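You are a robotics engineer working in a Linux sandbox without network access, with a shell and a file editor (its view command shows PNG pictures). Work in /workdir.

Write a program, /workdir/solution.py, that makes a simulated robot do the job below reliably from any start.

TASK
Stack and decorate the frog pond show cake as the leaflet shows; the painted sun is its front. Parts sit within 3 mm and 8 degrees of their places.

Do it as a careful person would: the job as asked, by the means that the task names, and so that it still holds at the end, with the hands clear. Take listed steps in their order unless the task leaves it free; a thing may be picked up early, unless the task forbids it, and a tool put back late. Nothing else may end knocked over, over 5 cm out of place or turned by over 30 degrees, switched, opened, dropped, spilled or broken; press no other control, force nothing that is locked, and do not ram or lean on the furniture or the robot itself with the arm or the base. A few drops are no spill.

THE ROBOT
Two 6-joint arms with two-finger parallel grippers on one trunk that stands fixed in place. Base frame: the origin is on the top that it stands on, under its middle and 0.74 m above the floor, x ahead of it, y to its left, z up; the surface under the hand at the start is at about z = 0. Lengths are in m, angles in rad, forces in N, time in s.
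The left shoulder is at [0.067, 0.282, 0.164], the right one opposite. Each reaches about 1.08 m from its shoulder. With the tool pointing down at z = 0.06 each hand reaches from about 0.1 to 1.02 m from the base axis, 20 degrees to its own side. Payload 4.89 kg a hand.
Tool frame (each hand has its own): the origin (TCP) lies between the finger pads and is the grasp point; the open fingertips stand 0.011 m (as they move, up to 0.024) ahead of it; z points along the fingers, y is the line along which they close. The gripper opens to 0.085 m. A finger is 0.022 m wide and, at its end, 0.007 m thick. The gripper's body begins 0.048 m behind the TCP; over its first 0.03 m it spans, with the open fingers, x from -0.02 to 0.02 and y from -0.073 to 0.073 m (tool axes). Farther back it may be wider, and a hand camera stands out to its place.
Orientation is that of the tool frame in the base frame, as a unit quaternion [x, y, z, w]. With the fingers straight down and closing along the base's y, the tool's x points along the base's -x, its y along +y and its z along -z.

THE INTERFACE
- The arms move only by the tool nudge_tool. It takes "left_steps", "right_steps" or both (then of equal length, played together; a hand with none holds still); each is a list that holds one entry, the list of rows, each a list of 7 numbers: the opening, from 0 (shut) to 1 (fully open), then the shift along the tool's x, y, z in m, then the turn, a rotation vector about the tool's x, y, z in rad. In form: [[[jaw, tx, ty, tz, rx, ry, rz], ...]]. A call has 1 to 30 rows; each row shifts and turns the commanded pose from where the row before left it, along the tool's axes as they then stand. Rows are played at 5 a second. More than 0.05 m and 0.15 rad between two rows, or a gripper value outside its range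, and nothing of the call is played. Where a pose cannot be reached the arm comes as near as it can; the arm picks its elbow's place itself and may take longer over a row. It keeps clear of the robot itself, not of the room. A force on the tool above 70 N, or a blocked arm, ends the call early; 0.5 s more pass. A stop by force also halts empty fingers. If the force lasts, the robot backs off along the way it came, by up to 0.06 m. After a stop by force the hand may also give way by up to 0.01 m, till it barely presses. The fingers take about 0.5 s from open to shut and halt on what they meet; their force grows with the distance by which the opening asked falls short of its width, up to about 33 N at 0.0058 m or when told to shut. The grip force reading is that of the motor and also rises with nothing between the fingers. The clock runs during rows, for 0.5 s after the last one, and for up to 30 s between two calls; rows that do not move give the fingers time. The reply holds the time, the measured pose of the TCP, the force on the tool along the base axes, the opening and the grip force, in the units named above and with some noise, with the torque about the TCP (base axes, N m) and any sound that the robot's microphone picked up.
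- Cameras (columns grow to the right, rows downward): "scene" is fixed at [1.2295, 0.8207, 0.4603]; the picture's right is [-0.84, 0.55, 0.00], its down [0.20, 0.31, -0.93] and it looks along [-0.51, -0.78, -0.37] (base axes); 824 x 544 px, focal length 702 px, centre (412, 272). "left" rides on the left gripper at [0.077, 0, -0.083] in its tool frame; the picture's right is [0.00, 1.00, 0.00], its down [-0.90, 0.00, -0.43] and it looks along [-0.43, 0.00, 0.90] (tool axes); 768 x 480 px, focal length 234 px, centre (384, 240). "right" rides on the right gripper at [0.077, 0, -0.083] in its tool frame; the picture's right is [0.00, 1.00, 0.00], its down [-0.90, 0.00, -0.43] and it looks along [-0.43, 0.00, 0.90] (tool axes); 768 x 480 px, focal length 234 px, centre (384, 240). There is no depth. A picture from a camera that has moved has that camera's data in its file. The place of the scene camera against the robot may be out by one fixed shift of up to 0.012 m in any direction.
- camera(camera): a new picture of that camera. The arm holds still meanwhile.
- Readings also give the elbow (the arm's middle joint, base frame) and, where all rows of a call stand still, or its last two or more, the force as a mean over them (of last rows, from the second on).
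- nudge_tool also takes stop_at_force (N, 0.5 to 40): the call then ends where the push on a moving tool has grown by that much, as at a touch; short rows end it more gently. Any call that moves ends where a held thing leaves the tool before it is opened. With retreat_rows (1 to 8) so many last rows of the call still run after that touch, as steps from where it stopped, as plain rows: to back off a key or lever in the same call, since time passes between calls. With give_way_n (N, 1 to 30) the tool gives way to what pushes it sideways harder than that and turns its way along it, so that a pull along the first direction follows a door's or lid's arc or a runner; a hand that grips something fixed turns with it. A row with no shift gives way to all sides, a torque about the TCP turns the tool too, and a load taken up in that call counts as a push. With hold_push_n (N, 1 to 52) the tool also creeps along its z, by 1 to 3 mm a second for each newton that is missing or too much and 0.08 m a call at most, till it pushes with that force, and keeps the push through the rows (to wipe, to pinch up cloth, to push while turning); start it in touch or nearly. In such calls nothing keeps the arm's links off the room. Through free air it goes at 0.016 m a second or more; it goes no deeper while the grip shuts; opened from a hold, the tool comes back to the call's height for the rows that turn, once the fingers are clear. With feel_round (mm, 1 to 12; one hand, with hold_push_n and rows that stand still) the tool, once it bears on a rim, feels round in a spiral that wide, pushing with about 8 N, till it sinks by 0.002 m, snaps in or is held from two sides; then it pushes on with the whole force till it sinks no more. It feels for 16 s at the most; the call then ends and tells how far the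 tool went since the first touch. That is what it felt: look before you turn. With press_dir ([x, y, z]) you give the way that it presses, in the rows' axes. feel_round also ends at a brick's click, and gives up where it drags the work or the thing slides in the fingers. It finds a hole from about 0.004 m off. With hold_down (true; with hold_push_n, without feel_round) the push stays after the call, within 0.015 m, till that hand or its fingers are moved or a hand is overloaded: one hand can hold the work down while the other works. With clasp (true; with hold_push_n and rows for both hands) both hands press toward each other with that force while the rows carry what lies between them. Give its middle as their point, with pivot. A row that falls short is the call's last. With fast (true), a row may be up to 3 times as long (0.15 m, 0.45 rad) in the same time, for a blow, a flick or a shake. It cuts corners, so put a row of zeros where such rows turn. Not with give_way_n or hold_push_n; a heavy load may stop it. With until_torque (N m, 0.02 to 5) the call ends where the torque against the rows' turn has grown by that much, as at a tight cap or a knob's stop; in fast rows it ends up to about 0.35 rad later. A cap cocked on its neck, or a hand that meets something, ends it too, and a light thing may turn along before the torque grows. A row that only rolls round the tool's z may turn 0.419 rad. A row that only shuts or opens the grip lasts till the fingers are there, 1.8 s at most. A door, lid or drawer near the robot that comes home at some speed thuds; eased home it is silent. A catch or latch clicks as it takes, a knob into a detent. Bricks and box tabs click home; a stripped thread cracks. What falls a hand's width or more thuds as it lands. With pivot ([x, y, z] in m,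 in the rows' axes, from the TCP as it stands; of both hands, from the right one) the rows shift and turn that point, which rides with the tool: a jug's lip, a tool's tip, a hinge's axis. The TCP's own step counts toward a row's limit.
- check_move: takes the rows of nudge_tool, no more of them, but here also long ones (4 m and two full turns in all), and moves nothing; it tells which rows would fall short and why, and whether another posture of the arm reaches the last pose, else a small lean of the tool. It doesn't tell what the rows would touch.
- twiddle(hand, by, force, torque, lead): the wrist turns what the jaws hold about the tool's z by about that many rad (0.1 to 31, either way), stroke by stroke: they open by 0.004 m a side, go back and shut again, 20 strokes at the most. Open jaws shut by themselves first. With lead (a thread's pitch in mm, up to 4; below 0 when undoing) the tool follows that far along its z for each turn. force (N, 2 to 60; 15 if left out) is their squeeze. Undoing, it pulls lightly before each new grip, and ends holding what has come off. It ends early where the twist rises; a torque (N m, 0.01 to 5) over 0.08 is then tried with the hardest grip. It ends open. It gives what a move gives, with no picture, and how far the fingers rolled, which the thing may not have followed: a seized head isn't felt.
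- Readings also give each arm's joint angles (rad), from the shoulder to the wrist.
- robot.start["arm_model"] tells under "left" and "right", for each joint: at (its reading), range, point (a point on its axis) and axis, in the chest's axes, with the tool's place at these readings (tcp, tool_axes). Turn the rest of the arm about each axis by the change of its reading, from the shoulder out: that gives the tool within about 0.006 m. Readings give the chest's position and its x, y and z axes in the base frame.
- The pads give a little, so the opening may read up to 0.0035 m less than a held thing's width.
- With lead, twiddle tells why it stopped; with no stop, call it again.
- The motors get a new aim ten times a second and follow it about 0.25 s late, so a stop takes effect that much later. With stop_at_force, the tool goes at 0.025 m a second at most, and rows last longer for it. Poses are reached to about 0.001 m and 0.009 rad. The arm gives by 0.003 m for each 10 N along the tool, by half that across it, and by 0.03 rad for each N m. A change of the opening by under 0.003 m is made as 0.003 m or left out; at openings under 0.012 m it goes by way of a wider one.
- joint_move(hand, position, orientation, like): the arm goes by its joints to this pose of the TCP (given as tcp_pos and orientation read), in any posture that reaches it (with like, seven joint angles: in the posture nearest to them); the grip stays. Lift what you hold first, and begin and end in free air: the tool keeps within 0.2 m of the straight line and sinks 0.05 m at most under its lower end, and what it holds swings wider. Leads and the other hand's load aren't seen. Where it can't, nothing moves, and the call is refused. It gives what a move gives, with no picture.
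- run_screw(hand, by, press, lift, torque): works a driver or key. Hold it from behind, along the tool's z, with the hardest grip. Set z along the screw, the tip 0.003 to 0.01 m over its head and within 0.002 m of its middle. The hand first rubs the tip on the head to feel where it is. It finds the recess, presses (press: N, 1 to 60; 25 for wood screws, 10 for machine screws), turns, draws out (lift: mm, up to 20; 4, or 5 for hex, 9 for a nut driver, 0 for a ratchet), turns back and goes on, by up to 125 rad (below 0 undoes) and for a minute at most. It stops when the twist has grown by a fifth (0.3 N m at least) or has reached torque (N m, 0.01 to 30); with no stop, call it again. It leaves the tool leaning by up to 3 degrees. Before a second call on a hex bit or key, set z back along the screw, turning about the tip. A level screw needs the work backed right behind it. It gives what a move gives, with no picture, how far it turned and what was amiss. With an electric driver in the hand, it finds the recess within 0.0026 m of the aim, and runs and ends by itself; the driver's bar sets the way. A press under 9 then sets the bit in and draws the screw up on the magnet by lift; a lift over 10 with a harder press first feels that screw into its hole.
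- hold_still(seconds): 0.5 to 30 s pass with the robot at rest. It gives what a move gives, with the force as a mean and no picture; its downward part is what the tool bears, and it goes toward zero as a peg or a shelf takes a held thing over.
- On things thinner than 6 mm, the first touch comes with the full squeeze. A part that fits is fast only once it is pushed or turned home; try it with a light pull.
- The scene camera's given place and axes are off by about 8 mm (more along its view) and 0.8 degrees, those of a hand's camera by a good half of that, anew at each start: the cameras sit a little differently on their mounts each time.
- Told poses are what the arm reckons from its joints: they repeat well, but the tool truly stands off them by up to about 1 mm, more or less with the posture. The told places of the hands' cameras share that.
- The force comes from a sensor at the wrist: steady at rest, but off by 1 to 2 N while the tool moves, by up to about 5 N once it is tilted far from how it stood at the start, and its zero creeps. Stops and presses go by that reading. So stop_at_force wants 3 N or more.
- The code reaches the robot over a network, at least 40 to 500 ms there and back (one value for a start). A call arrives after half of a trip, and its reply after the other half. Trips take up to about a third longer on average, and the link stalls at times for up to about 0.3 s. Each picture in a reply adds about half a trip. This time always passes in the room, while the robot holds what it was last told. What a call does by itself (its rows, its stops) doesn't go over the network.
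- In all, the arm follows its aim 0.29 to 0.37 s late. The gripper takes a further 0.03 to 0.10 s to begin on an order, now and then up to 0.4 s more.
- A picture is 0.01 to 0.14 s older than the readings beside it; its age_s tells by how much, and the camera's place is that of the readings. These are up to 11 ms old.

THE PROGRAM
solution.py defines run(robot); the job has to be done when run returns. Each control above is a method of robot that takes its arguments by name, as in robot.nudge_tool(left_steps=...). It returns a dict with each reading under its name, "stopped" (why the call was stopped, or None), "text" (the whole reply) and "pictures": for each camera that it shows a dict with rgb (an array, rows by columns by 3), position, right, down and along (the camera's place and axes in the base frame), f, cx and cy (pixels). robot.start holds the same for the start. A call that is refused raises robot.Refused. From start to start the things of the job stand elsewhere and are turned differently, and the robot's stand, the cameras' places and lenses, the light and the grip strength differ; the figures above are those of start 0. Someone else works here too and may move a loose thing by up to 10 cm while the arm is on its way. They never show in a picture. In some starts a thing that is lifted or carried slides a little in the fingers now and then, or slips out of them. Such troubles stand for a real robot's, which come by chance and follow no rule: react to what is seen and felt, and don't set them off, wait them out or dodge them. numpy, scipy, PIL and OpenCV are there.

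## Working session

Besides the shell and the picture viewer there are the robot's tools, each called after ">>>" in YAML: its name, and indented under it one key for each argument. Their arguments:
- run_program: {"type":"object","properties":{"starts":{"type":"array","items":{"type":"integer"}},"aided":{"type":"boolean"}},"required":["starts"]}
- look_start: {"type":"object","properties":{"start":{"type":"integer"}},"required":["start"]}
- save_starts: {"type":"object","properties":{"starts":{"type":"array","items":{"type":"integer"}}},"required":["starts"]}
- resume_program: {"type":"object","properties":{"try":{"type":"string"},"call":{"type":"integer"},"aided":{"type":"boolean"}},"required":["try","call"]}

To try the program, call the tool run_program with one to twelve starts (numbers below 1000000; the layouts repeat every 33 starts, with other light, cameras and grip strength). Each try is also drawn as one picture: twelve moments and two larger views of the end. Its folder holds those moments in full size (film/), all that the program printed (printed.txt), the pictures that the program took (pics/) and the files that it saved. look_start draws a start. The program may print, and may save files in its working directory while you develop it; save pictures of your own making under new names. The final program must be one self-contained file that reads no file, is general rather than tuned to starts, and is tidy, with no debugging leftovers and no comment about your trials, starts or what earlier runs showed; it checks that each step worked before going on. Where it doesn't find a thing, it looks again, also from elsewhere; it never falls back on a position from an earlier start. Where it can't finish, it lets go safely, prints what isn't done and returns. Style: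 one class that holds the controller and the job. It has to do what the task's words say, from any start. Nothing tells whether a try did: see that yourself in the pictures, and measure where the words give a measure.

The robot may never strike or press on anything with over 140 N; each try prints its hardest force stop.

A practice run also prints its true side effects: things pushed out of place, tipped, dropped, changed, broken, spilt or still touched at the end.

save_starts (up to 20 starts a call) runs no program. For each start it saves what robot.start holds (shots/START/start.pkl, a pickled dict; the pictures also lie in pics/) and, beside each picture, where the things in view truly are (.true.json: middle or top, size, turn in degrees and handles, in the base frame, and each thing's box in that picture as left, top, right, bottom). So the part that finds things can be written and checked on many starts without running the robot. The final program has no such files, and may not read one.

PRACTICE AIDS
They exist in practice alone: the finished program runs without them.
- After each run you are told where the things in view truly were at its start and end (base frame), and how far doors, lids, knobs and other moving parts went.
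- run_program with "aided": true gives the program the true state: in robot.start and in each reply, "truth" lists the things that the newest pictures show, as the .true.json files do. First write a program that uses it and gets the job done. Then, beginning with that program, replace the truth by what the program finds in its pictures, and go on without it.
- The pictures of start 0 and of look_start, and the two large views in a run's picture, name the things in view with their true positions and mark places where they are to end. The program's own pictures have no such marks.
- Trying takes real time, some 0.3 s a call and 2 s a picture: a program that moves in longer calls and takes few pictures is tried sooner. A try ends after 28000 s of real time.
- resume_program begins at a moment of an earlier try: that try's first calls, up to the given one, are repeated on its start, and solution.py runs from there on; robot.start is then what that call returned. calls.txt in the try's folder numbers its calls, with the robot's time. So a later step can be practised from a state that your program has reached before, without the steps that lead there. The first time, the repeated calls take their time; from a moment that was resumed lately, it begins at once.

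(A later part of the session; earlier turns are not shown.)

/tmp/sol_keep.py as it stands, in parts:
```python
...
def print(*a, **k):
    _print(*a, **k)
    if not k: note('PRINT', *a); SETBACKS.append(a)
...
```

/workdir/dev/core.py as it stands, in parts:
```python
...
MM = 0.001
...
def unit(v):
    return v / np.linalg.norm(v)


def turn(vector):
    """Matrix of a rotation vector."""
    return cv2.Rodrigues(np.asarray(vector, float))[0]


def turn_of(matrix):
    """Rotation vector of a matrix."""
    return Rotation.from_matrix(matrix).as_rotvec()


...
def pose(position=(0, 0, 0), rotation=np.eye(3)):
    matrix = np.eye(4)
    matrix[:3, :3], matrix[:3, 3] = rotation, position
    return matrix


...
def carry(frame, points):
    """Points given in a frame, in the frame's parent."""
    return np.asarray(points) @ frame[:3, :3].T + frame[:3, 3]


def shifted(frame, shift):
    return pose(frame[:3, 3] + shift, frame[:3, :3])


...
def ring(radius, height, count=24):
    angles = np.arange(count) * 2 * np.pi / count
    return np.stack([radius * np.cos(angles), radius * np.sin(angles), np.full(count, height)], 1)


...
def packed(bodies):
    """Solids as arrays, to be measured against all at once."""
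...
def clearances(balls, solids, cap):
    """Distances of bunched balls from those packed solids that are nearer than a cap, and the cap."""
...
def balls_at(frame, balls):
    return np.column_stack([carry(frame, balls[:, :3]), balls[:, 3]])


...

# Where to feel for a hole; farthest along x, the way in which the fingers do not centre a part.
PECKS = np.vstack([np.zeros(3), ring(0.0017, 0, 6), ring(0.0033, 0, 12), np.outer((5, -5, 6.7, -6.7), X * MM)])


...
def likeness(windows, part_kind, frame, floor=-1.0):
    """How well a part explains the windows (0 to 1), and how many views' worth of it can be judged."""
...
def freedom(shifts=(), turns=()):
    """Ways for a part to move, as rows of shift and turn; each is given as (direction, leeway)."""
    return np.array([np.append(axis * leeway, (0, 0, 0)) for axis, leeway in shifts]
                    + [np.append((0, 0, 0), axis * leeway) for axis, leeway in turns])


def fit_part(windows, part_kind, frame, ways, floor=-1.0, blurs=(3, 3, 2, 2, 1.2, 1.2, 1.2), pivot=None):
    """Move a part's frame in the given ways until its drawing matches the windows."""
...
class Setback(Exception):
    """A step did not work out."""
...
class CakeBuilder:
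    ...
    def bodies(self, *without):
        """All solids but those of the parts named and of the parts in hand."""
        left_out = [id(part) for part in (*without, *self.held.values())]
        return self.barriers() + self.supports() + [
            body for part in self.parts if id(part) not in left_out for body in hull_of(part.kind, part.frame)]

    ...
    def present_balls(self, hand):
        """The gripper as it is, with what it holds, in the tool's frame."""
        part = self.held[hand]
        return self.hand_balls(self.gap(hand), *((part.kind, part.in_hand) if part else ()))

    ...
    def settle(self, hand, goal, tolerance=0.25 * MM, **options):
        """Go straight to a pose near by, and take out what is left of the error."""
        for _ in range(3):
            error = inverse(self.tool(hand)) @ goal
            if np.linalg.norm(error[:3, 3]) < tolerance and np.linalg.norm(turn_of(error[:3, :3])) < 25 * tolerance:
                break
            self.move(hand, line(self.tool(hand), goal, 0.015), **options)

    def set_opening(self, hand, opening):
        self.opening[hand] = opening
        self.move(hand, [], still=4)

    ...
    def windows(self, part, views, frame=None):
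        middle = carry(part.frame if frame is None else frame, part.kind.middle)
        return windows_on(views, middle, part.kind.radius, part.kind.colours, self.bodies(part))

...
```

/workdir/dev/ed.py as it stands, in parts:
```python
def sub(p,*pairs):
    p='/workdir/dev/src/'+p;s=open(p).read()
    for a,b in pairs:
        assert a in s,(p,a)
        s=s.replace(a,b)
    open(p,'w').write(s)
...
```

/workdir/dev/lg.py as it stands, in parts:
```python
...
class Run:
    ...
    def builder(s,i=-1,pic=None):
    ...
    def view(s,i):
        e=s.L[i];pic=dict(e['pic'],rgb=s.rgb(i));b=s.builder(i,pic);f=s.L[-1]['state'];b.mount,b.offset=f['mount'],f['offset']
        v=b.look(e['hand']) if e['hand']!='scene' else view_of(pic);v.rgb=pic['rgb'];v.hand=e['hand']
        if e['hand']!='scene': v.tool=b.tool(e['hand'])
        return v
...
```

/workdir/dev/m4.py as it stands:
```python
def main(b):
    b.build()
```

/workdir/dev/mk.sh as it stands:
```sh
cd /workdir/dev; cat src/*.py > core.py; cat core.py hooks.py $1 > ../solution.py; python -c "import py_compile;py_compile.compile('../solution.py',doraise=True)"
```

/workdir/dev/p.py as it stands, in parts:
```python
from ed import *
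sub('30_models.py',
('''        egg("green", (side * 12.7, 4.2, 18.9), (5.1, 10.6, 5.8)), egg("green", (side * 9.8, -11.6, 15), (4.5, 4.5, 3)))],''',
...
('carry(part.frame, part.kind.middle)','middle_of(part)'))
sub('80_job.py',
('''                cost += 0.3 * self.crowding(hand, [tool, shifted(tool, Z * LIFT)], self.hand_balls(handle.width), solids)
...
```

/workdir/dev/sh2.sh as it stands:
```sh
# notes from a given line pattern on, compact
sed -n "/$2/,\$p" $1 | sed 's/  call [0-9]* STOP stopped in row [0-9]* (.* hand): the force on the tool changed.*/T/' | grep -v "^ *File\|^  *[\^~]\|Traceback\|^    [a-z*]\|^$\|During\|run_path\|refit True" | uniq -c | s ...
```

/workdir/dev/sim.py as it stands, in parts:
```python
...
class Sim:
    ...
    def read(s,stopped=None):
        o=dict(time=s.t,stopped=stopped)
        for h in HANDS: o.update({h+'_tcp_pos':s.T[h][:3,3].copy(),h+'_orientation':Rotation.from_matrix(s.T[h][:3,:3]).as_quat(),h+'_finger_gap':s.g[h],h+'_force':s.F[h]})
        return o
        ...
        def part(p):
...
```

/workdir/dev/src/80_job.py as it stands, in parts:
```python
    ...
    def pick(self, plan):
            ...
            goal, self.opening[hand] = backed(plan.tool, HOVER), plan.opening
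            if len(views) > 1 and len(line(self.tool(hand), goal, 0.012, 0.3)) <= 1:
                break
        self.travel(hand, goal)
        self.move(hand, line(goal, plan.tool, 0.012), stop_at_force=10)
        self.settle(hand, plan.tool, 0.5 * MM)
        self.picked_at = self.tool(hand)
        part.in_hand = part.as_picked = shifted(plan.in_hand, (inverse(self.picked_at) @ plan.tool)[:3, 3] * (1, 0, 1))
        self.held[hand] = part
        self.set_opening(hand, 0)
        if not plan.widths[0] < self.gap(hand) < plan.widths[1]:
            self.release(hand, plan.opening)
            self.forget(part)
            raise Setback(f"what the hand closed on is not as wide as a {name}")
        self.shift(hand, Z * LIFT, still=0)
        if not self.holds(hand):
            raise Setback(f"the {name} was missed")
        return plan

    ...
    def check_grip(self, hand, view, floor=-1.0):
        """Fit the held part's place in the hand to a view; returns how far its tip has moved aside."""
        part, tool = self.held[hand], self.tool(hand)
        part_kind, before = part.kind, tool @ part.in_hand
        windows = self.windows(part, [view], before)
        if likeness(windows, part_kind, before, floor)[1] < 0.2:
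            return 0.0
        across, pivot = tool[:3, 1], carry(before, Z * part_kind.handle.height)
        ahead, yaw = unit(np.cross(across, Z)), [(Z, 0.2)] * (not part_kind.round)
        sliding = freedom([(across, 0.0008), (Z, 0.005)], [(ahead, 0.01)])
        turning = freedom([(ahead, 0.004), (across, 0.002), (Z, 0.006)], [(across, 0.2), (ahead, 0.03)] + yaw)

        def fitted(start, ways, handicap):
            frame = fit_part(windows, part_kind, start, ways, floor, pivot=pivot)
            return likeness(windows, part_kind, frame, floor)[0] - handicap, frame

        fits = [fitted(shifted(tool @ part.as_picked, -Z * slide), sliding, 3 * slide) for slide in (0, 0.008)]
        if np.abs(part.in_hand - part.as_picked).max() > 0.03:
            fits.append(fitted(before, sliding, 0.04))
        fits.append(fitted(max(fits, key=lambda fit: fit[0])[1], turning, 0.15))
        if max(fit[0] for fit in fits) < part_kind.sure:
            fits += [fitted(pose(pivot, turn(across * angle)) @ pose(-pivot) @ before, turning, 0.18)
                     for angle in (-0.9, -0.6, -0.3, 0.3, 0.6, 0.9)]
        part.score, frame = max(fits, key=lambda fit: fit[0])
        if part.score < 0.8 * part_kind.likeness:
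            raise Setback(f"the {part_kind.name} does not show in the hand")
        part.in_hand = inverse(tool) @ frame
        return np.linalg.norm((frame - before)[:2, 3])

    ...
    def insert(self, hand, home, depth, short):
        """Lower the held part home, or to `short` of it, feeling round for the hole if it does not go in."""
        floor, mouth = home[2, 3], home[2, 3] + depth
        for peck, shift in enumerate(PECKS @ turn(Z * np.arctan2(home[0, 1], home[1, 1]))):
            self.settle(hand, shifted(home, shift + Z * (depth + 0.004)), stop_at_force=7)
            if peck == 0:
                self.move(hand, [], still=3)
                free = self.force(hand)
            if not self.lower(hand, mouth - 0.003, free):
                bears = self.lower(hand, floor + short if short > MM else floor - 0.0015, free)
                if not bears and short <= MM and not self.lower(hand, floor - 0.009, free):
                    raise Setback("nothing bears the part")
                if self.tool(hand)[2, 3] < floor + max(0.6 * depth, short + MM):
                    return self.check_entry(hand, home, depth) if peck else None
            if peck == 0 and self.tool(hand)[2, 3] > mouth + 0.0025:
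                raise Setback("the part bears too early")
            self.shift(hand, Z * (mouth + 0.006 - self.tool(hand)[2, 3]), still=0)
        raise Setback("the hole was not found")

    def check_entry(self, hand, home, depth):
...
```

View /workdir/v/b.png

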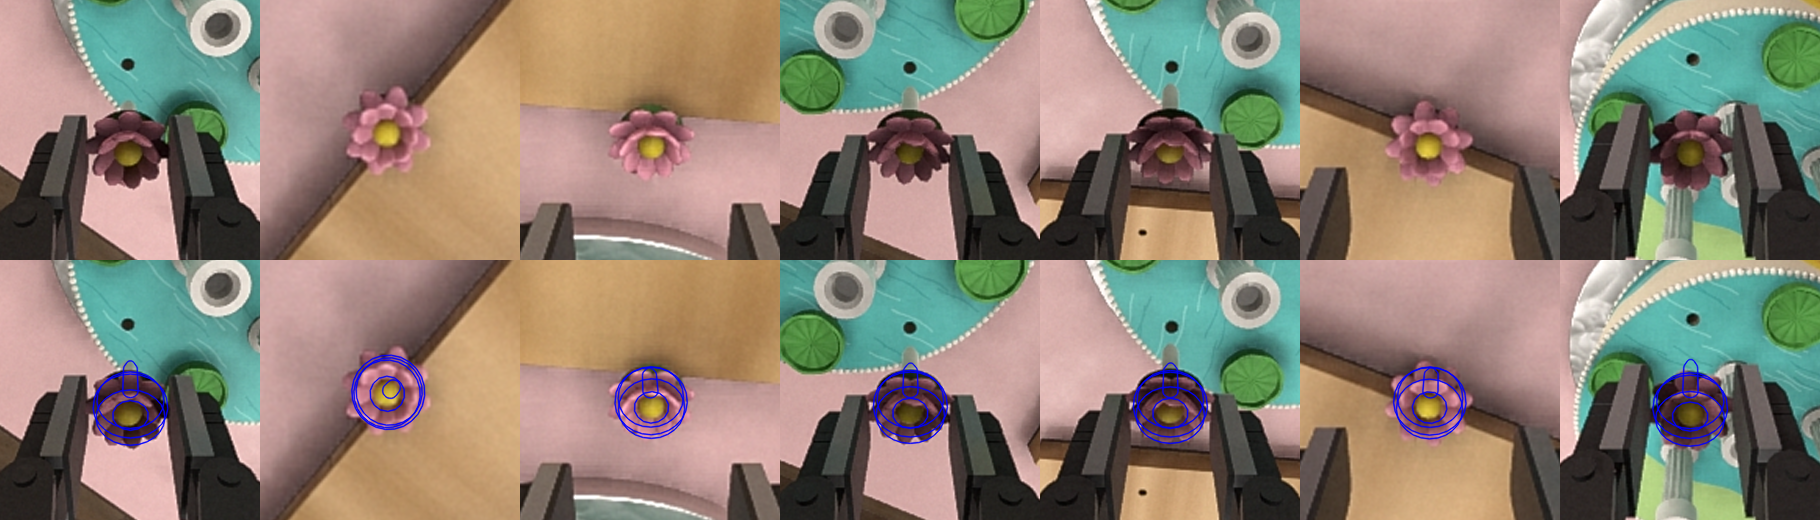

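```bash
cd /workdir/dev; sh mk.sh m4.py; cat > g1.py <<'EOF'
from lg import *
import re
from multiprocessing import Pool
def job(d):
    out=[]
    try: r=Run(os.path.basename(d))
    except Exception: return out
    txt=open(d+'/notes.txt').read().split('\n')
    pick=None
    for n,l in enumerate(txt):
        m=re.match(r'PICK \S+ pic(\d+) (\w+) ([a-z ]+)\[.*\] ([\d.]+) sc ([\d.]+) lean (-?\d+)',l)
        if m: pick=m
        m=re.match(r'  grip pic(\d+)',l)
        if m and pick and pick[3].strip() in sys.argv[1].split(','):
            i=int(m[1]); b=r.builder(i); 
            if r.L[i]['by'][-1]!='put' and r.L[i]['by'][-2]!='put': continue
            v=r.view(i); h=v.hand; p=b.held[h]
            if p is None: continue
            b.mount,b.offset=r.L[-1]['state']['mount'],r.L[-1]['state']['offset']
            tool=v.tool; k=p.kind; before=tool@p.in_hand
            W=b.windows(p,[v],before)
            across,pivot=tool[:3,1],carry(before,Z*k.handle.height); ahead=unit(np.cross(across,Z)); yaw=[(Z,0.2)]*(not k.round)
            sliding=freedom([(across,0.0008),(Z,0.005)],[(ahead,0.01)])
            turning=freedom([(ahead,0.004),(across,0.002),(Z,0.006)],[(across,0.2),(ahead,0.03)]+yaw)
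            f0=fit_part(W,k,tool@p.as_picked,sliding,pivot=pivot); s0=likeness(W,k,f0)[0]
            fs=[fit_part(W,k,pose(pivot,turn(across*a))@pose(-pivot)@f0,turning,pivot=pivot) for a in (0,-0.3,0.3)]
            ss=[likeness(W,k,f)[0] for f in fs]; f1=fs[int(np.argmax(ss))]
            res=next((x for x in txt[n+1:] if x.startswith('  in ') or x.startswith('PRINT') or x.startswith('  grip')),'')
            out.append((d[-12:],i,k.name,float(pick[4]),int(pick[6]),s0,max(ss),np.degrees(turn_of(f1[:3,:3]@f0[:3,:3].T)@across),(f1-f0)[:3,3]@ahead*1e3,(f1-f0)[2,3]*1e3,tool[:3,0]@ahead,res[:26]+res[-10:]))
    return out
ds=sorted(glob.glob('/workdir/runs/02[3-7]_start*'))
with Pool(os.cpu_count()) as P: R=sum(P.map(job,ds),[])
pickle.dump(R,open('g1.pkl','wb'))
for nm in sys.argv[1].split(','):
    A=np.array([x[5:10] for x in R if x[2]==nm and x[3]==0 and x[11].startswith('  in')]); print(nm,len(A),'mean',A.mean(0),'sd',A.std(0), 'gain max',(A[:,1]-A[:,0]).max())
for x in R:
    if x[3]!=0 or not x[11].startswith('  in') or abs(x[8])>4: print(x[0],x[1],x[2],x[3],x[4],'s %.2f %.2f tilt %.0f tip %.1f dz %.1f'%x[5:10],x[11])
EOF
nproc; export OMP_NUM_THREADS=1 OPENBLAS_NUM_THREADS=1; time python g1.py "water lily"
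```

```text
2
water lily 66 mean [ 0.7071  0.718  -0.2138  1.886  -2.0921] sd [0.0593 0.065  3.1577 3.2146 2.12  ] gain max 0.1903478503227234
025_start131 59 water lily 0.0 30 s 0.53 0.54 tilt 4 tip -5.1 dz 1.3   in [-0.6 -0.3  5.8] F [-1] calls 6
/025_start71 53 water lily 0.0 30 s 0.69 0.72 tilt 6 tip -5.5 dz 1.0   grip pic54 [-0.  -0.3 -01] sc 0.65
/025_start71 62 water lily 0.0 30 s 0.60 0.61 tilt 6 tip -4.8 dz 0.8   grip pic64 [ 0.1 -0.   00.] sc 0.6
/025_start71 64 water lily 0.0 30 s 0.60 0.61 tilt 7 tip -5.2 dz 0.9   in [0.  0.5 2. ] F [-0.59] calls 6
/025_start72 58 water lily 0.0 0 s 0.72 0.76 tilt -1 tip 6.4 dz -6.9   in [-0.1  0.6  0.7] F [-1] calls 6
/025_start74 61 water lily 0.0 0 s 0.72 0.74 tilt -1 tip 4.9 dz -4.8   in [ 0.9 -0.5 -1.3] F [-4] calls 7
/025_start75 60 water lily 65.0 60 s 0.00 0.00 tilt 0 tip 0.0 dz 0.0   grip pic61 [0. 0. 0.] [0.] sc 0.71
/025_start75 68 water lily 65.0 15 s 0.77 0.77 tilt 2 tip 0.7 dz -1.2   in [-0.4 -0.5  9.6] F [ 9] calls 6
/025_start75 73 water lily 9.3 0 s 0.80 0.82 tilt 7 tip -3.0 dz -0.8   grip pic74 [-0.   0.2 -1.] sc 0.72
/025_start76 53 water lily 0.0 0 s 0.66 0.67 tilt 0 tip 4.6 dz -6.0   in [-0.3  0.6 -0. ] F [-7] calls 6
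/025_start76 57 water lily 0.0 30 s 0.70 0.73 tilt 3 tip -4.8 dz 1.5   in [0.3 0.3 2. ] F [-1.11] calls 6
/025_start77 55 water lily 65.0 45 s 0.51 0.51 tilt -3 tip 9.2 dz -1.3   in [-0.3  0.3  2.3] F [28] calls 6
/025_start77 66 water lily 65.0 15 s 0.66 0.65 tilt -0 tip 2.9 dz -2.1   in [0.7 0.3 2.2] F [0.7 2] calls 6
026_start100 53 water lily 65.0 0 s 0.70 0.72 tilt -7 tip 3.1 dz 0.6   grip pic54 [-0.   0.2  0.] sc 0.64
026_start100 62 water lily 0.0 0 s 0.81 0.81 tilt -6 tip 5.5 dz -3.2   in [-0.3 -0.4  0.3] F [-5] calls 6
026_start106 52 water lily 0.0 15 s 0.64 0.64 tilt -4 tip 7.3 dz -4.3   in [ 0.5 -0.2  1.1] F [02] calls 6
/026_start85 55 water lily 0.0 30 s 0.74 0.77 tilt 8 tip -5.1 dz 0.5   in [ 0.5 -0.3 -0.2] F [03] calls 6
/026_start85 61 water lily 90.0 60 s 0.55 0.52 tilt -9 tip 4.8 dz 1.9   in [0.5 0.1 4. ] F [3.9 4] calls 6
/026_start85 65 water lily 0.0 30 s 0.65 0.66 tilt 6 tip -5.6 dz 1.3   grip pic67 [-0.1  0.2 -0.] sc 0.65
/026_start92 59 water lily 0.0 0 s 0.77 0.79 tilt -6 tip 6.1 dz -3.3   in [0.1 0.1 9.5] F [-0.5 ] calls 6
/026_start92 66 water lily 65.0 30 s 0.64 0.69 tilt 7 tip -2.4 dz -4.5   in [ 0.9 -0.1  2.7] F [-1] calls 6
/026_start93 52 water lily 0.0 0 s 0.80 0.81 tilt -6 tip 5.5 dz -3.0   in [ 0.4  0.4 -0.1] F [-6] calls 6
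/026_start97 59 water lily 0.0 0 s 0.71 0.73 tilt -1 tip 5.1 dz -5.9   in [ 0.2  0.4 -0.2] F [-2] calls 6
027_start102 67 water lily 0.0 15 s 0.81 0.81 tilt 5 tip -2.6 dz 0.3   grip pic68 [-0.2  0.   0.] sc 0.78
027_start103 52 water lily 0.0 0 s 0.72 0.73 tilt -2 tip 4.4 dz -4.6   in [-0.1  0.4 -0.3] F [-1] calls 4
027_start103 67 water lily 65.0 15 s 0.75 0.76 tilt 1 tip -0.4 dz -0.2   in [0.2 0.5 9.1] F [-0.48] calls 6
/027_start79 60 water lily 0.0 0 s 0.81 0.82 tilt -6 tip 4.2 dz -1.2   in [ 0.5  0.1 -0.7] F [0 ] calls 7
/027_start82 56 water lily 0.0 15 s 0.75 0.75 tilt -4 tip 4.4 dz -1.9   in [-0.   0.1  1.5] F [- ] calls 6
/027_start82 61 water lily 12.2 0 s 0.72 0.78 tilt 14 tip -6.6 dz 0.3 PRINT setback: the hole wa not found
/027_start82 62 water lily 12.2 0 s 0.73 0.78 tilt 14 tip -6.4 dz -0.1 PRINT setback: the hole wa not found
/027_start82 63 water lily 12.2 0 s 0.71 0.79 tilt 16 tip -7.5 dz 1.2 PRINT setback: the hole wa not found
/027_start82 64 water lily 12.2 0 s 0.65 0.77 tilt 15 tip -6.0 dz -1.5 PRINT setback: the hole wa not found
/027_start82 69 water lily 6.4 0 s 0.67 0.74 tilt -17 tip 12.2 dz -3.0   grip pic70 [-0.  -0.1  0 ] sc 0.67
/027_start83 53 water lily 0.0 0 s 0.72 0.72 tilt -5 tip 4.3 dz -2.1   in [-0.3  0.5  0.6] F [-6] calls 6
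/027_start86 57 water lily 65.0 60 s 0.74 0.74 tilt 5 tip -2.9 dz -0.8   in [ 0.4 -0.3  2.6] F [ 6] calls 6
/027_start86 61 water lily 0.0 15 s 0.65 0.65 tilt -4 tip 8.1 dz -4.5   in [ 0.6 -0.4  1.6] F [ 4] calls 6
/027_start86 65 water lily 0.0 30 s 0.63 0.66 tilt 7 tip -8.6 dz 2.3   in [0.3 0.6 8.8] F [ 0.55] calls 6
/027_start87 57 water lily 0.0 0 s 0.72 0.76 tilt -3 tip 7.0 dz -6.0   grip pic58 [-0.  -0.3  0.] sc 0.71
/027_start89 55 water lily 0.0 15 s 0.67 0.67 tilt -1 tip 5.0 dz -3.4   in [ 1.3 -0.2  0. ] F [-8] calls 6
/027_start89 59 water lily 0.0 15 s 0.78 0.77 tilt -1 tip 2.0 dz -1.1   grip pic60 [ 0.1 -0.1  00.] sc 0.7
/027_start99 61 water lily 0.0 0 s 0.79 0.80 tilt -5 tip 4.8 dz -2.8   in [-0.1  0.6  0.6] F [-5] calls 6
real	0m6.552s
user	0m11.521s
sys	0m0.302s
```

```bash
cd /workdir/dev; sed -e 's/turning=freedom(.*/turning=freedom([(across,0.0008),(Z,0.005)],[(across,0.3),(ahead,0.01)])/' -e 's/if x\[3\]!=0 or not x\[11\].startswith(.  in.) or abs(x\[8\])>4/if abs(x[7])>7 or x[11].startswith("PRINT") or x[6]-x[5]>0.05/' -e 's/02\[3-7\]/02[0-7]/' g1.py > g2.py; export OMP_NUM_THREADS=1 OPENBLAS_NUM_THREADS=1; time python g2.py "water lily,lily pad,frog,candle,bulrush,pillar" 2>&1 | cut -c1-130 | tail -120
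```

```text
water lily 78 mean [ 0.709   0.7134  1.3101 -0.5871 -0.0483] sd [0.0572 0.0588 2.7924 1.2542 0.2304] gain max 0.1026005744934082
lily pad 83 mean [ 0.9484  0.9596 -3.0082  1.2641 -0.0454] sd [0.0235 0.0224 2.9646 1.2563 0.2485] gain max 0.0371624231338501
frog 28 mean [ 0.924   0.9309 -2.5247  1.1516  0.2268] sd [0.0322 0.0299 4.7413 2.1725 0.4613] gain max 0.059034645557403564
candle 115 mean [ 0.6732  0.6796 -1.3427  1.2028  0.0141] sd [0.036  0.0364 2.6167 2.322  0.3252] gain max 0.029663801193237305
bulrush 92 mean [ 0.7814  0.7969 -3.253   3.8916  0.2697] sd [0.0622 0.0565 3.069  3.6572 0.5796] gain max 0.09764546155929565
pillar 122 mean [ 0.9085  0.9124  0.5084 -0.5586  0.2952] sd [0.0432 0.0435 0.9885 1.0846 0.829 ] gain max 0.024988949298858643
/022_start69 67 water lily 0.0 15 s 0.80 0.81 tilt 5 tip -2.0 dz -0.8 PRINT setback: the hole wa not found
/022_start69 70 water lily 0.0 15 s 0.76 0.76 tilt 4 tip -1.6 dz -0.4 PRINT setback: the hole wa not found
/022_start69 73 water lily 0.0 15 s 0.78 0.78 tilt 6 tip -2.7 dz -0.9 PRINT setback: the hole wa not found
/022_start69 74 water lily 0.0 15 s 0.82 0.82 tilt 5 tip -2.1 dz -0.1 PRINT setback: the hole wa not found
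/022_start69 85 water lily 65.0 30 s 0.67 0.69 tilt 15 tip -7.2 dz -1.6   grip pic87 [-0.5  0.2  0.] sc 0.67
/022_start69 87 water lily 65.0 30 s 0.67 0.68 tilt 17 tip -7.8 dz -1.1   in [-0.3  0.3  9.2] F [11] calls 6
/022_start69 115 frog 90.0 45 s 0.69 0.67 tilt -18 tip 7.6 dz 3.8   grip pic116 [ 0.3 -0.2  .7] sc 0.7
/022_start88 61 bulrush 0.0 0 s 0.71 0.76 tilt -7 tip 7.9 dz 1.0   in [ 0.1 -0.  -0.7] F [-] calls 10
/022_start88 65 bulrush 0.0 0 s 0.75 0.79 tilt -12 tip 14.2 dz 1.7   in [-0.6 -0.1 -1.1] F [09] calls 6
/022_start88 69 bulrush 0.0 0 s 0.76 0.81 tilt -9 tip 10.1 dz 1.4   in [-0.  -0.9  0.1] F [08] calls 6
/022_start98 45 lily pad 0.0 0 s 0.95 0.96 tilt -8 tip 3.3 dz -0.4   in [ 0.3 -0.6  8.8] F [ 4] calls 6
/022_start98 81 water lily 0.0 30 s 0.68 0.69 tilt 0 tip -0.2 dz 0.1 PRINT setback: nothing beas the part
/022_start98 82 water lily 0.0 30 s 0.68 0.69 tilt -4 tip 1.7 dz -0.2 PRINT setback: nothing beas the part
025_start101 38 lily pad 90.0 45 s 0.97 0.98 tilt -15 tip 6.6 dz 2.5   in [ 0.1 -0.7  5.3] F [-8] calls 6
/025_start71 41 lily pad 0.0 0 s 0.96 0.96 tilt -14 tip 6.1 dz -1.0   in [-0.1  0.6 -0.7] F [-2] calls 6
/025_start72 66 bulrush 0.0 0 s 0.79 0.81 tilt -8 tip 9.1 dz 1.0   in [-0.5  0.1 -0.1] F [-5] calls 6
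/025_start72 70 bulrush 0.0 0 s 0.83 0.91 tilt -12 tip 13.9 dz 0.9   in [0.2 0.8 1.7] F [-2.18] calls 4
/025_start74 57 water lily 0.0 30 s 0.75 0.85 tilt 17 tip -7.7 dz 1.2   in [ 0.2 -1.2  1.5] F [-2] calls 6
/025_start74 73 bulrush 0.0 15 s 0.64 0.73 tilt 0 tip -0.4 dz -0.1   in [-0.1 -0.6 -0.2] F [-1] calls 6
/025_start75 86 bulrush 0.0 0 s 0.80 0.85 tilt -4 tip 4.9 dz 0.2   in [-0.1  0.1 -1.9] F [ 5] calls 7
/025_start75 99 frog 0.0 15 s 0.93 0.95 tilt -11 tip 4.7 dz 1.2   in [ 0.3 -0.   1. ] F [-5] calls 6
/025_start75 109 candle 0.0 20 s 0.66 0.67 tilt -15 tip 13.4 dz 2.3   in [-1.1  0.4 -0.8] F [-] calls 10
/025_start76 65 bulrush 0.0 0 s 0.69 0.73 tilt -7 tip 8.5 dz 1.1   in [ 0.1  1.  -1.1] F [-1] calls 7
/025_start77 43 lily pad 0.0 0 s 0.95 0.98 tilt -10 tip 4.3 dz -0.1   in [ 0.1 -0.6  0.2] F [06] calls 6
026_start100 49 lily pad 57.0 50 s 0.72 0.72 tilt 17 tip -7.2 dz 0.7   in [ 0.   0.3 -0.2] F [- ] calls 6
026_start164 89 frog 0.0 60 s 0.95 0.95 tilt 2 tip -0.9 dz 0.4 PRINT setback: the place fs not show
/026_start85 61 water lily 90.0 60 s 0.55 0.54 tilt -7 tip 3.6 dz 1.6   in [0.5 0.1 4. ] F [3.9 4] calls 6
/026_start85 76 bulrush 0.0 0 s 0.76 0.78 tilt -8 tip 9.1 dz 0.1   in [-0.4 -0.3 -0.9] F [-8] calls 7
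/026_start85 80 bulrush 0.0 0 s 0.74 0.79 tilt -8 tip 10.2 dz 0.5   in [ 0.2 -0.  -1. ] F [-2] calls 6
/026_start85 93 frog 0.0 30 s 0.92 0.93 tilt -11 tip 4.9 dz 0.8   in [-0.1 -0.7 -0.4] F [ 1] calls 6
/026_start92 66 water lily 65.0 30 s 0.64 0.69 tilt 25 tip -11.5 dz 0.3   in [ 0.9 -0.1  2.7] F [-1] calls 6
/026_start93 37 lily pad 0.0 30 s 0.95 0.97 tilt -13 tip 5.8 dz 1.1   in [-0.9  0.7  8.9] F [  ] calls 6
/026_start93 61 bulrush 0.0 0 s 0.75 0.78 tilt -8 tip 9.8 dz 0.9   in [-0.2  0.8 -0.8] F [-9] calls 4
/026_start93 65 bulrush 0.0 0 s 0.81 0.85 tilt -7 tip 9.0 dz 1.0   in [-0.2  0.6 -1.3] F [-2] calls 6
/026_start97 71 bulrush 0.0 0 s 0.67 0.71 tilt -10 tip 11.9 dz 0.6   in [ 0.1 -0.6 -0.9] F [- ] calls 6
027_start102 30 pillar 90.0 60 s 0.51 0.57 tilt -11 tip 12.0 dz -2.8   in [-0.4  0.6 -0.9] F [-7] calls 6
027_start102 99 frog 79.7 30 s 0.69 0.66 tilt -8 tip 3.7 dz 2.2 PRINT setback: the hole wa not found
027_start103 96 candle 0.0 20 s 0.63 0.64 tilt -12 tip 10.7 dz 1.6   in [0.4 0.5 0.1] F [-1.18] calls 6
/027_start79 47 lily pad 57.0 60 s 0.94 0.97 tilt 25 tip -10.1 dz 3.1   in [-0.2 -0.2  1.3] F [-6] calls 6
/027_start79 104 candle 0.0 10 s 0.64 0.64 tilt 1 tip -0.9 dz -0.0 PRINT setback: the right he tool got
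/027_start79 105 candle 0.0 10 s 0.64 0.63 tilt 1 tip -1.0 dz -0.1 PRINT setback: the part be too early
/027_start79 106 candle 0.0 10 s 0.65 0.65 tilt -0 tip 0.4 dz 0.0 PRINT setback: the part be too early
/027_start79 112 candle 0.0 15 s 0.77 0.82 tilt -14 tip 12.7 dz 3.5 PRINT setback: the place fs not show
/027_start79 115 candle 0.0 15 s 0.77 0.81 tilt -15 tip 13.0 dz 3.4 PRINT setback: the place fs not show
/027_start79 118 candle 0.0 15 s 0.76 0.77 tilt -14 tip 12.3 dz 3.3 PRINT setback: the place fs not show
/027_start79 125 candle 8.2 15 s 0.71 0.75 tilt -12 tip 11.8 dz 0.1 PRINT setback: the place fs not show
/027_start79 128 candle 8.2 15 s 0.71 0.72 tilt -12 tip 10.3 dz 3.1 PRINT setback: the place fs not show
/027_start79 130 candle 8.2 15 s 0.75 0.76 tilt -12 tip 10.4 dz 2.3 PRINT setback: the place fs not show
/027_start79 132 candle 8.2 15 s 0.66 0.71 tilt 5 tip -4.3 dz -0.8 PRINT setback: the hole wa not found
/027_start79 137 candle 0.0 15 s 0.80 0.83 tilt -15 tip 14.2 dz 3.0 PRINT setback: the place fs not show
/027_start81 93 candle 0.0 20 s 0.67 0.67 tilt -8 tip 7.0 dz 0.7   in [ 0.4 -0.2  0.6] F [- ] calls 6
/027_start82 22 pillar 90.0 60 s 0.72 0.79 tilt 25 tip -25.7 dz 7.5   grip pic23 [-2.4 -0.  -10.] sc 0.7
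/027_start82 61 water lily 12.2 0 s 0.72 0.78 tilt 14 tip -6.4 dz 0.0 PRINT setback: the hole wa not found
/027_start82 62 water lily 12.2 0 s 0.73 0.79 tilt 15 tip -6.9 dz 0.5 PRINT setback: the hole wa not found
/027_start82 63 water lily 12.2 0 s 0.71 0.79 tilt 15 tip -6.9 dz 0.6 PRINT setback: the hole wa not found
/027_start82 64 water lily 12.2 0 s 0.65 0.77 tilt 16 tip -6.8 dz -0.3 PRINT setback: the hole wa not found
/027_start82 69 water lily 6.4 0 s 0.67 0.72 tilt -8 tip 3.6 dz 0.7   grip pic70 [-0.  -0.1  0 ] sc 0.67
/027_start83 70 bulrush 0.0 15 s 0.75 0.75 tilt 1 tip -1.1 dz 0.6 PRINT setback: the part be too early
/027_start86 52 lily pad 57.0 15 s 0.91 0.96 tilt -5 tip 2.3 dz -0.2   in [ 0.4 -0.7  2.7] F [ 6] calls 6
/027_start86 73 bulrush 0.0 0 s 0.76 0.79 tilt -7 tip 8.9 dz 0.3   in [ 0.1 -0.2 -2.2] F [09] calls 7
/027_start86 90 frog 0.0 30 s 0.89 0.95 tilt -19 tip 8.9 dz 2.0   in [-0.3 -0.1 -1.1] F [15] calls 5
/027_start89 51 lily pad 0.0 0 s 0.95 0.97 tilt -8 tip 3.4 dz -0.2   in [-0.1  0.2 -0.1] F [-3] calls 6
/027_start99 73 bulrush 0.0 0 s 0.43 0.50 tilt -16 tip 18.8 dz 4.7   in [-0.2  0.5 -0.5] F [07] calls 5
real	0m31.872s
user	0m55.604s
sys	0m1.018s
```

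```bash
cd /workdir/dev; cat src/60_motion.py; sh sh2.sh ../runs/027_start79/notes.txt "PICK.*candle" 40
```

```text
# ---------------------------------------------------------------- the controller

GOOD_PLAN = 3.5
WIDE, NARROW, TIGHT = (0.028, 0.028), (0.012, 0.012), (0.012, 0.005)  # margins round the hand and the arm


class Setback(Exception):
    """A step did not work out."""


# A fit to a poor picture can also fail with a numerical error.
TROUBLES = Setback, ArithmeticError, LookupError, ValueError, cv2.error


class CakeBuilder:
    """Drives both arms through the leaflet's steps."""

    def __init__(self, robot):
        self.robot = robot
        self.reading = robot.start
        self.opening = {hand: OPEN for hand in HANDS}
        self.held = {hand: None for hand in HANDS}
        self.mishaps = {hand: [] for hand in HANDS}
        self.marks = CAKE_HOLES
        self.last_seen = self.picked_at = None
        self.unseen = 0
        self.fine = False
        self.clear_model()

    def clear_model(self):
        """Drop all that is known of the cameras' mounts and of the table."""
        self.mount = {hand: np.eye(4) for hand in HANDS}
        self.offset = {hand: np.zeros(3) for hand in HANDS}
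        self.cake = self.table = self.leaflet = None
        self.boards, self.parts = [], []

    # ------------------------------------------------------------ readings

    def tool(self, hand):
        return pose(self.reading[hand + "_tcp_pos"] + self.offset[hand],
                    Rotation.from_quat(self.reading[hand + "_orientation"]).as_matrix())

    def gap(self, hand):
        return self.reading[hand + "_finger_gap"]

    def force(self, hand):
        return np.array(self.reading.get(hand + "_mean force", self.reading[hand + "_force"]))

    def look(self, hand):
        """A new view from a hand's camera, with the gripper masked out."""
        view = view_of(self.robot.camera(camera=hand)["pictures"][hand])
        view.told = shifted(view.told, self.offset[hand])
        view.frame = view.told @ self.mount[hand]
        for block in gripper_blocks(self.gap(hand))[:9]:
            paint(view.free, project(view, carry(self.tool(hand), block_points(block, False))), 0)
        view.free = cv2.erode(view.free, np.ones((5, 5)))
        return view

    # ------------------------------------------------------------ the model of the table

    def barriers(self):
        """The wall at the table's right end, the laden side table at its near left corner, and the leaflet."""
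        if self.leaflet is None:
            return []
        foot, width, height = self.leaflet.frame, LEAFLET_SIZE[0] / 2 + self.leaflet.doubt, LEAFLET_SIZE[1] / 2
        return [solid(self.table.frame @ pose((-self.table.half[0] - 0.1, 0, 0.5)), (0.1, 1.2, 1.0), ALL_COLOURS),
                solid(self.table.frame @ pose((*self.table.half + (0.16, 0.3), 0)), (0.3, 0.3, 0.125), ALL_COLOURS),
                solid(sheet_of(foot) @ pose(Z * height), (0.004, width, height), ALL_COLOURS),
                solid(foot @ pose((-0.098, 0, 0)), (0.098, width, 0.004), ALL_COLOURS),
                solid(foot @ pose((-0.135, 0, 0.03)), (0.045, 0.135, 0.03), ALL_COLOURS)]

    def supports(self):
        """The table, the cake and the boards, each with the colours it may be mistaken for."""
        if self.leaflet is None:
            return []

        def slab(frame, half, top, thickness, colours=(), at=(0, 0)):
            return solid(frame @ pose((*at, top - thickness / 2)), (*half, thickness / 2), colours)

        cake = self.cake.frame
        bodies = [slab(self.table.frame, self.table.half - 0.014, 0, 0.1),
                  slab(cake, [DRUM_RADIUS], 0.01 - CAKE_TOP, 0.01, ("white", "teal")),
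                  slab(cake, [CAKE_RADIUS + 0.002], -0.0004, CAKE_TOP, ALL_COLOURS),
                  slab(cake, [CAKE_RADIUS - 0.008], -0.0002, 0.02, ("teal",))]
        bodies += [slab(cake, [radius], 0, 0.02, ("green", "yellow", "teal"), (x, y)) for x, y, _, radius in BANK]
        for board in self.boards:
            bodies += [slab(board.frame, board.half, -0.0002, board.frame[2, 3], ("brown", "yellow")),
                       slab(board.frame, np.subtract(board.half, 0.004), 0, 0.02, ("yellow",))]
        return bodies

    def bodies(self, *without):
        """All solids but those of the parts named and of the parts in hand."""
        left_out = [id(part) for part in (*without, *self.held.values())]
        return self.barriers() + self.supports() + [
            body for part in self.parts if id(part) not in left_out for body in hull_of(part.kind, part.frame)]

    def ground(self, point):
        """The height of the table, board, drum, cake or stacked tier under a point."""
        bodies = self.supports() + [body for part in self.parts if part.placed and not part.kind.bore
                                    for body in hull_of(part.kind, part.frame)]
        start = point + Z * 0.02
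        return max(0.0, start[2] - min(entry(body, start, -Z[None], 0)[0] for body in bodies))

    def ground_of(self, part):
        return self.ground(carry(part.frame, Z * part.kind.seen_at))

    def hand_balls(self, opening, part_kind=None, in_hand=None):
        balls = gripper_balls(round(opening / MM))
        return np.vstack([balls, balls_at(in_hand, part_kind.balls)]) if part_kind else balls

    def present_balls(self, hand):
        """The gripper as it is, with what it holds, in the tool's frame."""
        part = self.held[hand]
        return self.hand_balls(self.gap(hand), *((part.kind, part.in_hand) if part else ()))

    def crowding(self, hand, tools, balls, solids, least=0.7 * MM):
        """A cost for how near the hand and arm come to solids in some poses; infinite if too near."""
        cost = 0.0
        for tool in tools:
            joints = joints_for(hand, tool)
            if joints is None:
                return np.inf
            near_hand = (clearances(balls_at(tool, balls), solids, least + 0.011) - least) / 0.011
            if near_hand.min() < 0:
                return np.inf
            shunned = sum(3 * np.exp(-((joints[:len(bad)] - bad) ** 2).sum() / 0.06) for bad in self.mishaps[hand])
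            near_arm = (clearances(arm_at(hand, joints)[1], solids, 0.05) - 0.005) / 0.045
            if near_arm.min() < 0.07 * min(shunned, 3):
                return np.inf
            cramped = sum(((1 - near) ** 2).sum() + 22 * max(0.14 - near.min(), 0) for near in (near_hand, near_arm))
            cost = max(cost, strain(hand, joints) + cramped + shunned)
        return cost

    def shun(self, hand, tool, count=6):
        """Note a mishap: postures whose first few joints stand as in this one become dearer and need more room."""
        joints = joints_for(hand, tool, slack=True)
        self.mishaps[hand] += [joints[:count]] if joints is not None else []

    # ------------------------------------------------------------ moving

    def play(self, hand, poses, still=2, **options):
        """Move the tool through poses, slowly with a load, then stand for some rows; returns why it stopped, if so."""
        poses, pace = list(poses), (0.0225, 0.0675) if self.held[hand] else ()
        while True:
            here, rows = self.tool(hand), []
            while poses and len(rows) < 30 - still:
                steps = line(here, poses[0], *pace) or [here]
                change, here = inverse(here) @ steps[0], steps[0]
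                rows.append([*change[:3, 3], *turn_of(change[:3, :3])])
                if len(steps) == 1:
                    poses.pop(0)
            rows += [[0] * 6] * (0 if poses else still)
            jaw = min(self.opening[hand] / OPEN, 1)
            try:
                self.reading = self.robot.nudge_tool(
                    **{hand + "_steps": [[[float(value) for value in (jaw, *row)] for row in rows]]}, **options)
            except self.robot.Refused as refusal:
                raise Setback(f"a move was refused: {refusal}") from refusal
            if self.reading["stopped"] or not poses:
                return self.reading["stopped"]

    def move(self, hand, poses, **options):
        """Like play, where nothing is to be touched."""
        stopped = self.play(hand, poses, **options)
        if stopped:
            self.shun(hand, self.tool(hand))
            raise Setback(f"the {hand} hand was stopped: {stopped}")

    def shift(self, hand, way, step=0.012, **options):
        self.move(hand, line(self.tool(hand), shifted(self.tool(hand), way), step), **options)

    def settle(self, hand, goal, tolerance=0.25 * MM, **options):
        """Go straight to a pose near by, and take out what is left of the error."""
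        for _ in range(3):
            error = inverse(self.tool(hand)) @ goal
            if np.linalg.norm(error[:3, 3]) < tolerance and np.linalg.norm(turn_of(error[:3, :3])) < 25 * tolerance:
                break
            self.move(hand, line(self.tool(hand), goal, 0.015), **options)

    def set_opening(self, hand, opening):
        self.opening[hand] = opening
        self.move(hand, [], still=4)

    def room_for(self, hand):
        """A function from an arm's posture to its tool's pose and the room round its hand and round its arm."""
        other = OTHER[hand]
        solids = packed(self.bodies() + arm_solids(other, joints_for(other, self.tool(other), slack=True)))
        balls = self.present_balls(hand)

        def room(joints):
            tool, arm = arm_at(hand, joints)
            return tool, np.array([clearances(balls_at(tool, balls), solids, 0.03).min(),
                                   clearances(arm, solids, 0.03).min()])

        return room

    def route(self, hand, origin, goal, margins):
        """The lowest way between two poses that keeps one of some margins, as a list of poses; or None."""
        start, end, room = joints_for(hand, origin, slack=True), joints_for(hand, goal), self.room_for(hand)
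        if start is None or end is None:
            return None
        ends = [room(start), room(end)]
        short = np.linalg.norm((ends[0][0] - ends[1][0])[:2, 3]) < 0.1
        for wanted in margins:
            for height in (0.0, 0.1, 0.16, 0.21, 0.26, 0.32, 0.38, 0.45)[2 * (not short):]:
                way = []
                for joints in joint_path([start, raised(hand, start, height), raised(hand, end, height), end]):
                    tool, free = room(joints)
                    needed = np.min([wanted] + [
                        had + 0.15 * np.linalg.norm((tool - at)[:3, 3]) for at, had in ends], axis=0)
                    if (free < needed - MM).any() or not within_limits(joints, slack=True):
                        break
                    way.append(tool)
                else:
                    return thinned(ends[0][0], way[:-1] + [goal])
        return None

    def exits(self, hand, tool):
        """A pose, and some in more open air that a clear straight way joins to it."""
        yield tool
        room, back, start = self.room_for(hand), -tool[:3, 2], joints_for(hand, tool, slack=True)
        needed = np.minimum(room(start)[1] - MM, (0.004, NARROW[1]))
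        for distance, forward in ((0.1, 0), (0.1, 0.35), (0.05, 0.1), (0.18, 0)):
            rotation = turn(forward * level(start[0] - np.pi / 2)) @ tool[:3, :3]
            for way in (Z, back, back + Z, *(2 * Z + side for side in (X, -X, Y, -Y))):
                end = pose(tool[:3, 3] + unit(way) * distance, rotation)
                postures = (joints_for(hand, step) for step in line(tool, end, 0.008))
                if all(joints is not None and (room(joints)[1] >= needed).all() for joints in postures):
                    yield end
                    break

    def way_to(self, hand, goal):
        """Poses that lead clear to a goal, by stops in the open where there is no direct route; or None."""
        here = self.tool(hand)
        if joints_for(hand, goal) is None or joints_for(hand, here, slack=True) is None:
            return None
        for margins, by in product(([WIDE, NARROW], [TIGHT]), ([], [self.parking(hand)])):
            for stops in ([out, *by, into] for out in self.exits(hand, here) for into in self.exits(hand, goal)):
                legs = [self.route(hand, *leg, margins) for leg in zip(stops, stops[1:])]
                if all(legs):
                    return line(here, stops[0], 0.02) + sum(legs, []) + line(stops[-1], goal, 0.02)
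        self.shun(hand, goal, 2)
        return None

    def follow(self, hand, goal):
        way = self.way_to(hand, goal)
        if way is None:
            raise Setback(f"the {hand} hand has no clear way")
        self.move(hand, way)
        if np.linalg.norm((self.tool(hand) - goal)[:3, 3]) > 0.01:
            raise Setback(f"the {hand} hand fell short")

    def travel(self, hand, goal):
        """Go to a pose by a clear way, with the other arm out of it."""
        other = OTHER[hand]
        if np.linalg.norm((self.tool(other) - self.parking(other))[:3, 3]) > 0.03:
            self.follow(other, self.parking(other))
        self.follow(hand, goal)

    @staticmethod
    def parking(hand):
        return pose((0.4, 0.42, 0.42) if hand == "left" else (0.37, -0.28, 0.42), pointing_down(0))

    def vantage(self, hand, point, yaws=(0, 0.5, -0.5), tilt=np.zeros(3), distance=0.2):
        """A clear pose from which a hand's camera sees a point, or None."""
        balls, solids = self.present_balls(hand), packed(self.bodies())
        bearing = np.arctan2(point[1] - HANDS[hand] * 0.28, point[0])
        ray = SIGHT_PAST_LOAD if self.held[hand] else BEST_SIGHT
        for extra in (0, 0.04, 0.08, 0.14):
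            for forward in (0, 0.25, 0.5):
                for yaw in yaws:
                    rotation = turn(tilt - forward * level(bearing + np.pi / 2)) @ pointing_down(bearing + yaw)
                    tool = pose(point - rotation @ (CAMERA_IN_TOOL + (distance + extra) * ray), rotation)
                    if tool[2, 3] > 0.125 and self.crowding(hand, [tool], balls, solids, 0.02) < 1.2:
                        return tool
        return None

    def look_at(self, hand, point, **options):
        """A list with a view of a point; empty if the hand can not get one."""
        tool = self.vantage(hand, np.asarray(point, float), **options)
        if tool is None:
            return []
        self.travel(hand, tool)
        return [self.look(hand)]

PICK 418-428 pic96 right candle [ 876.5 -186.4   11.8] 0.0 sc 0.72 lean 10 spin 90 gap 10.0 Fz -0.8
  grip pic97 [-0.1  0.2 -0.5] [-0.  0.  0.] sc 0.67
  aim True [ 0.4  0.  -0. ]
  in [-0.2 -0.2  0.4] F [-0.3  0.3  3.1] calls 6
  conf True pic100 0.75 [-0.2  0.1 -3. ] cake t 928
CHOOSE right candle [ 822.2 -185.8   13. ] 1.1 cost 1.87 cake cpu 150
PICK 443-456 pic103 right candle [ 822.4 -186.6   11.8] 0.0 sc 0.65 lean 10 spin 90 gap 10.0 Fz -0.2
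  grip pic104 [-0.   0.2 -0.1] [-0. -0.  0.] sc 0.64
  aim True [-0.1 -0.  -0. ]
T;PRINT setback: the right hand was stopped: stopped in row 3 (right hand): the force on the tool changed by as much as was asked; the command
  grip pic105 [ 0.1 -0.4  0.5] [ 0.1  0.  -0. ] sc 0.64
  aim True [ 1.  -0.2 -0. ]
T;PRINT setback: the part bears too early
  grip pic106 [-0.1  0.4 -0.8] [-0.1 -0.   0. ] sc 0.65
  aim True [-0.2  0.2  0. ]
T;PRINT setback: the part bears too early
  grip pic107 [ 0.1 -0.2  0.8] [ 0. -0. -0.] sc 0.65
  aim True [0.1 0.1 0.1]
  grip pic108 [-0.1 -0.1 -0.4] [ 0. -0. -0.] sc 0.65
  in [ 1.4  0.5 -0.2] F [-0.3  0.2  2.1] calls 12
  conf True pic109 0.65 [-0.  0.  0.] BOARD t 1043
CHOOSE right candle [ 821.9 -186.6   11.9] 0.0 cost 2.22 cake cpu 180
PICK 494-502 pic111 right candle [ 822.4 -186.2   11.9] 0.0 sc 0.7 lean 15 spin 90 gap 10.0 Fz -0.2
  grip pic112 [-0.1 -0.1  0.5] [-0. -0. -0.] sc 0.77
      3   aim False [0. 0. 0.]
PRINT setback: the place for the candle does not show
  grip pic115 [-0.2  0.1  0.9] [0. 0. 0.] sc 0.77
      3   aim False [0. 0. 0.]
PRINT setback: the place for the candle does not show
  grip pic118 [-0.1  0.   0.4] [0. 0. 0.] sc 0.76
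      3   aim False [0. 0. 0.]
PRINT setback: the place for the candle does not show
  grip pic121 [ 0.1 -0.  -0.5] [-0. -0. -0.] sc 0.7
  aim True [0.5 0.2 0.1]
  in [ 0.3  0.1 -1.1] F [-1.4  0.   2.2] calls 6
  conf True pic122 0.68 [-0.  0.  0.] BOARD t 1179
CHOOSE right candle [ 821.8 -187.    11.5] 0.0 cost 2.16 cake cpu 201
PICK 540-549 pic124 right candle [ 830.  -180.9   11.6] 8.2 sc 0.75 lean 15 spin 90 gap 10.0 Fz -0.1
  grip pic125 [-1.3  0.   4.8] [ 0. -0.  0.] sc 0.71
      3   aim False [0. 0. 0.]
```

```bash
cd /workdir/dev; cat > e.py <<'EOF'
from ed import *
sub('30_models.py',
('''# Where to feel for a hole; farthest along x, the way in which the fingers do not centre a part.
PECKS = np.vstack([np.zeros(3), ring(0.0017, 0, 6), ring(0.0033, 0, 12), np.outer((5, -5, 6.7, -6.7), X * MM)])
''','''# Where to feel for a hole, nearest first; farthest along x, the way in which the fingers do not centre a part.
PECKS = MM * np.array(sorted(((x, 1.6 * y, 0) for x, y in product(range(-10, 11), range(-2, 3))
                              if (x + y) % 2 == 0 and np.hypot(x, 4.5 * y) <= 10),
                             key=lambda peck: np.hypot(peck[0], 1.9 * peck[1])))
'''))
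sub('80_job.py',
('''        for peck, shift in enumerate(PECKS @ turn(Z * np.arctan2(home[0, 1], home[1, 1]))):
            self.settle(hand, shifted(home, shift + Z * (depth + 0.004)), stop_at_force=7)
''','''        balls, solids = self.present_balls(hand), packed(self.bodies())
        for peck, shift in enumerate(PECKS @ turn(Z * np.arctan2(home[0, 1], home[1, 1]))):
            above = shifted(home, shift + Z * (depth + 0.004))
            if np.linalg.norm(shift) > 2.5 * MM and clearances(balls_at(above, balls), solids, 0.01).min() < 0:
                continue
            self.settle(hand, above, stop_at_force=7)
'''),
('''        raise Setback("the hole was not found")
''','''        self.held[hand].askew = not self.held[hand].askew
        raise Setback("the hole was not found")
'''),
('''        self.held[hand] = part
        self.set_opening(hand, 0)
''','''        self.held[hand], part.askew = part, False
        self.set_opening(hand, 0)
'''),
('''        turning = freedom([(ahead, 0.004)''','''        tipping = np.vstack([sliding, freedom([], [(across, 0.3)])])
        turning = freedom([(ahead, 0.004)'''),
('''            return likeness(windows, part_kind, frame, floor)[0] - handicap, frame

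''','''            return likeness(windows, part_kind, frame, floor)[0] - handicap, frame

        def tipped(angle):
            return pose(pivot, turn(across * angle)) @ pose(-pivot) @ before

'''),
('''        if max(fit[0] for fit in fits) < part_kind.sure:
            fits += [fitted(pose(pivot, turn(across * angle)) @ pose(-pivot) @ before, turning, 0.18)
                     for angle in (-0.9, -0.6, -0.3, 0.3, 0.6, 0.9)]
''','''        if part.askew:
            fits += [fitted(tipped(angle), tipping, 0) for angle in (-0.3, 0, 0.3)]
        if max(fit[0] for fit in fits) < part_kind.sure:
            fits += [fitted(tipped(angle), turning, 0.18) for angle in (-0.9, -0.6, -0.3, 0.3, 0.6, 0.9)]
'''))
EOF
python e.py; sh mk.sh m4.py; python -c "
from core import *
np.set_printoptions(precision=1,suppress=True,linewidth=200)
print(len(PECKS)); print((PECKS[:,:2]*1e3).T)"; awk 'length>120' core.py; grep -n "call\b" ../runs/027_start82/calls.txt | head -2; sed -n 268,276p ../runs/027_start82/calls.txt | cut -c1-160; cat m4.py; ls m*.py; grep -l "log.pkl" m*.py
```

```text
37
[[  0.   -2.    2.   -1.   -1.    1.    1.   -4.    4.   -3.   -3.    3.    3.   -5.   -5.    5.    5.   -6.    6.    0.    0.   -2.   -2.    2.    2.   -4.   -4.    4.    4.   -7.   -7.    7.
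    7.   -8.    8.  -10.   10. ]
 [  0.    0.    0.   -1.6   1.6  -1.6   1.6   0.    0.   -1.6   1.6  -1.6   1.6  -1.6   1.6  -1.6   1.6   0.    0.   -3.2   3.2  -3.2   3.2  -3.2   3.2  -3.2   3.2  -3.2   3.2  -1.6   1.6  -1.6
    1.6   0.    0.    0.    0. ]]
268 631.4 s nudge_tool
269 633.1 s nudge_tool
270 639.6 s nudge_tool
271 642.1 s nudge_tool
272 642.4 s camera
273 645.4 s nudge_tool
274 646.8 s nudge_tool
275 648.3 s nudge_tool
276 649.8 s nudge_tool
def main(b):
    b.build()
m1.py
m2.py
m3.py
m30.py
m31.py
m4.py
m5.py
m6.py
m7.py
meas.py
mkview.py
mkw.py
mkworlds.py
meas.py
```

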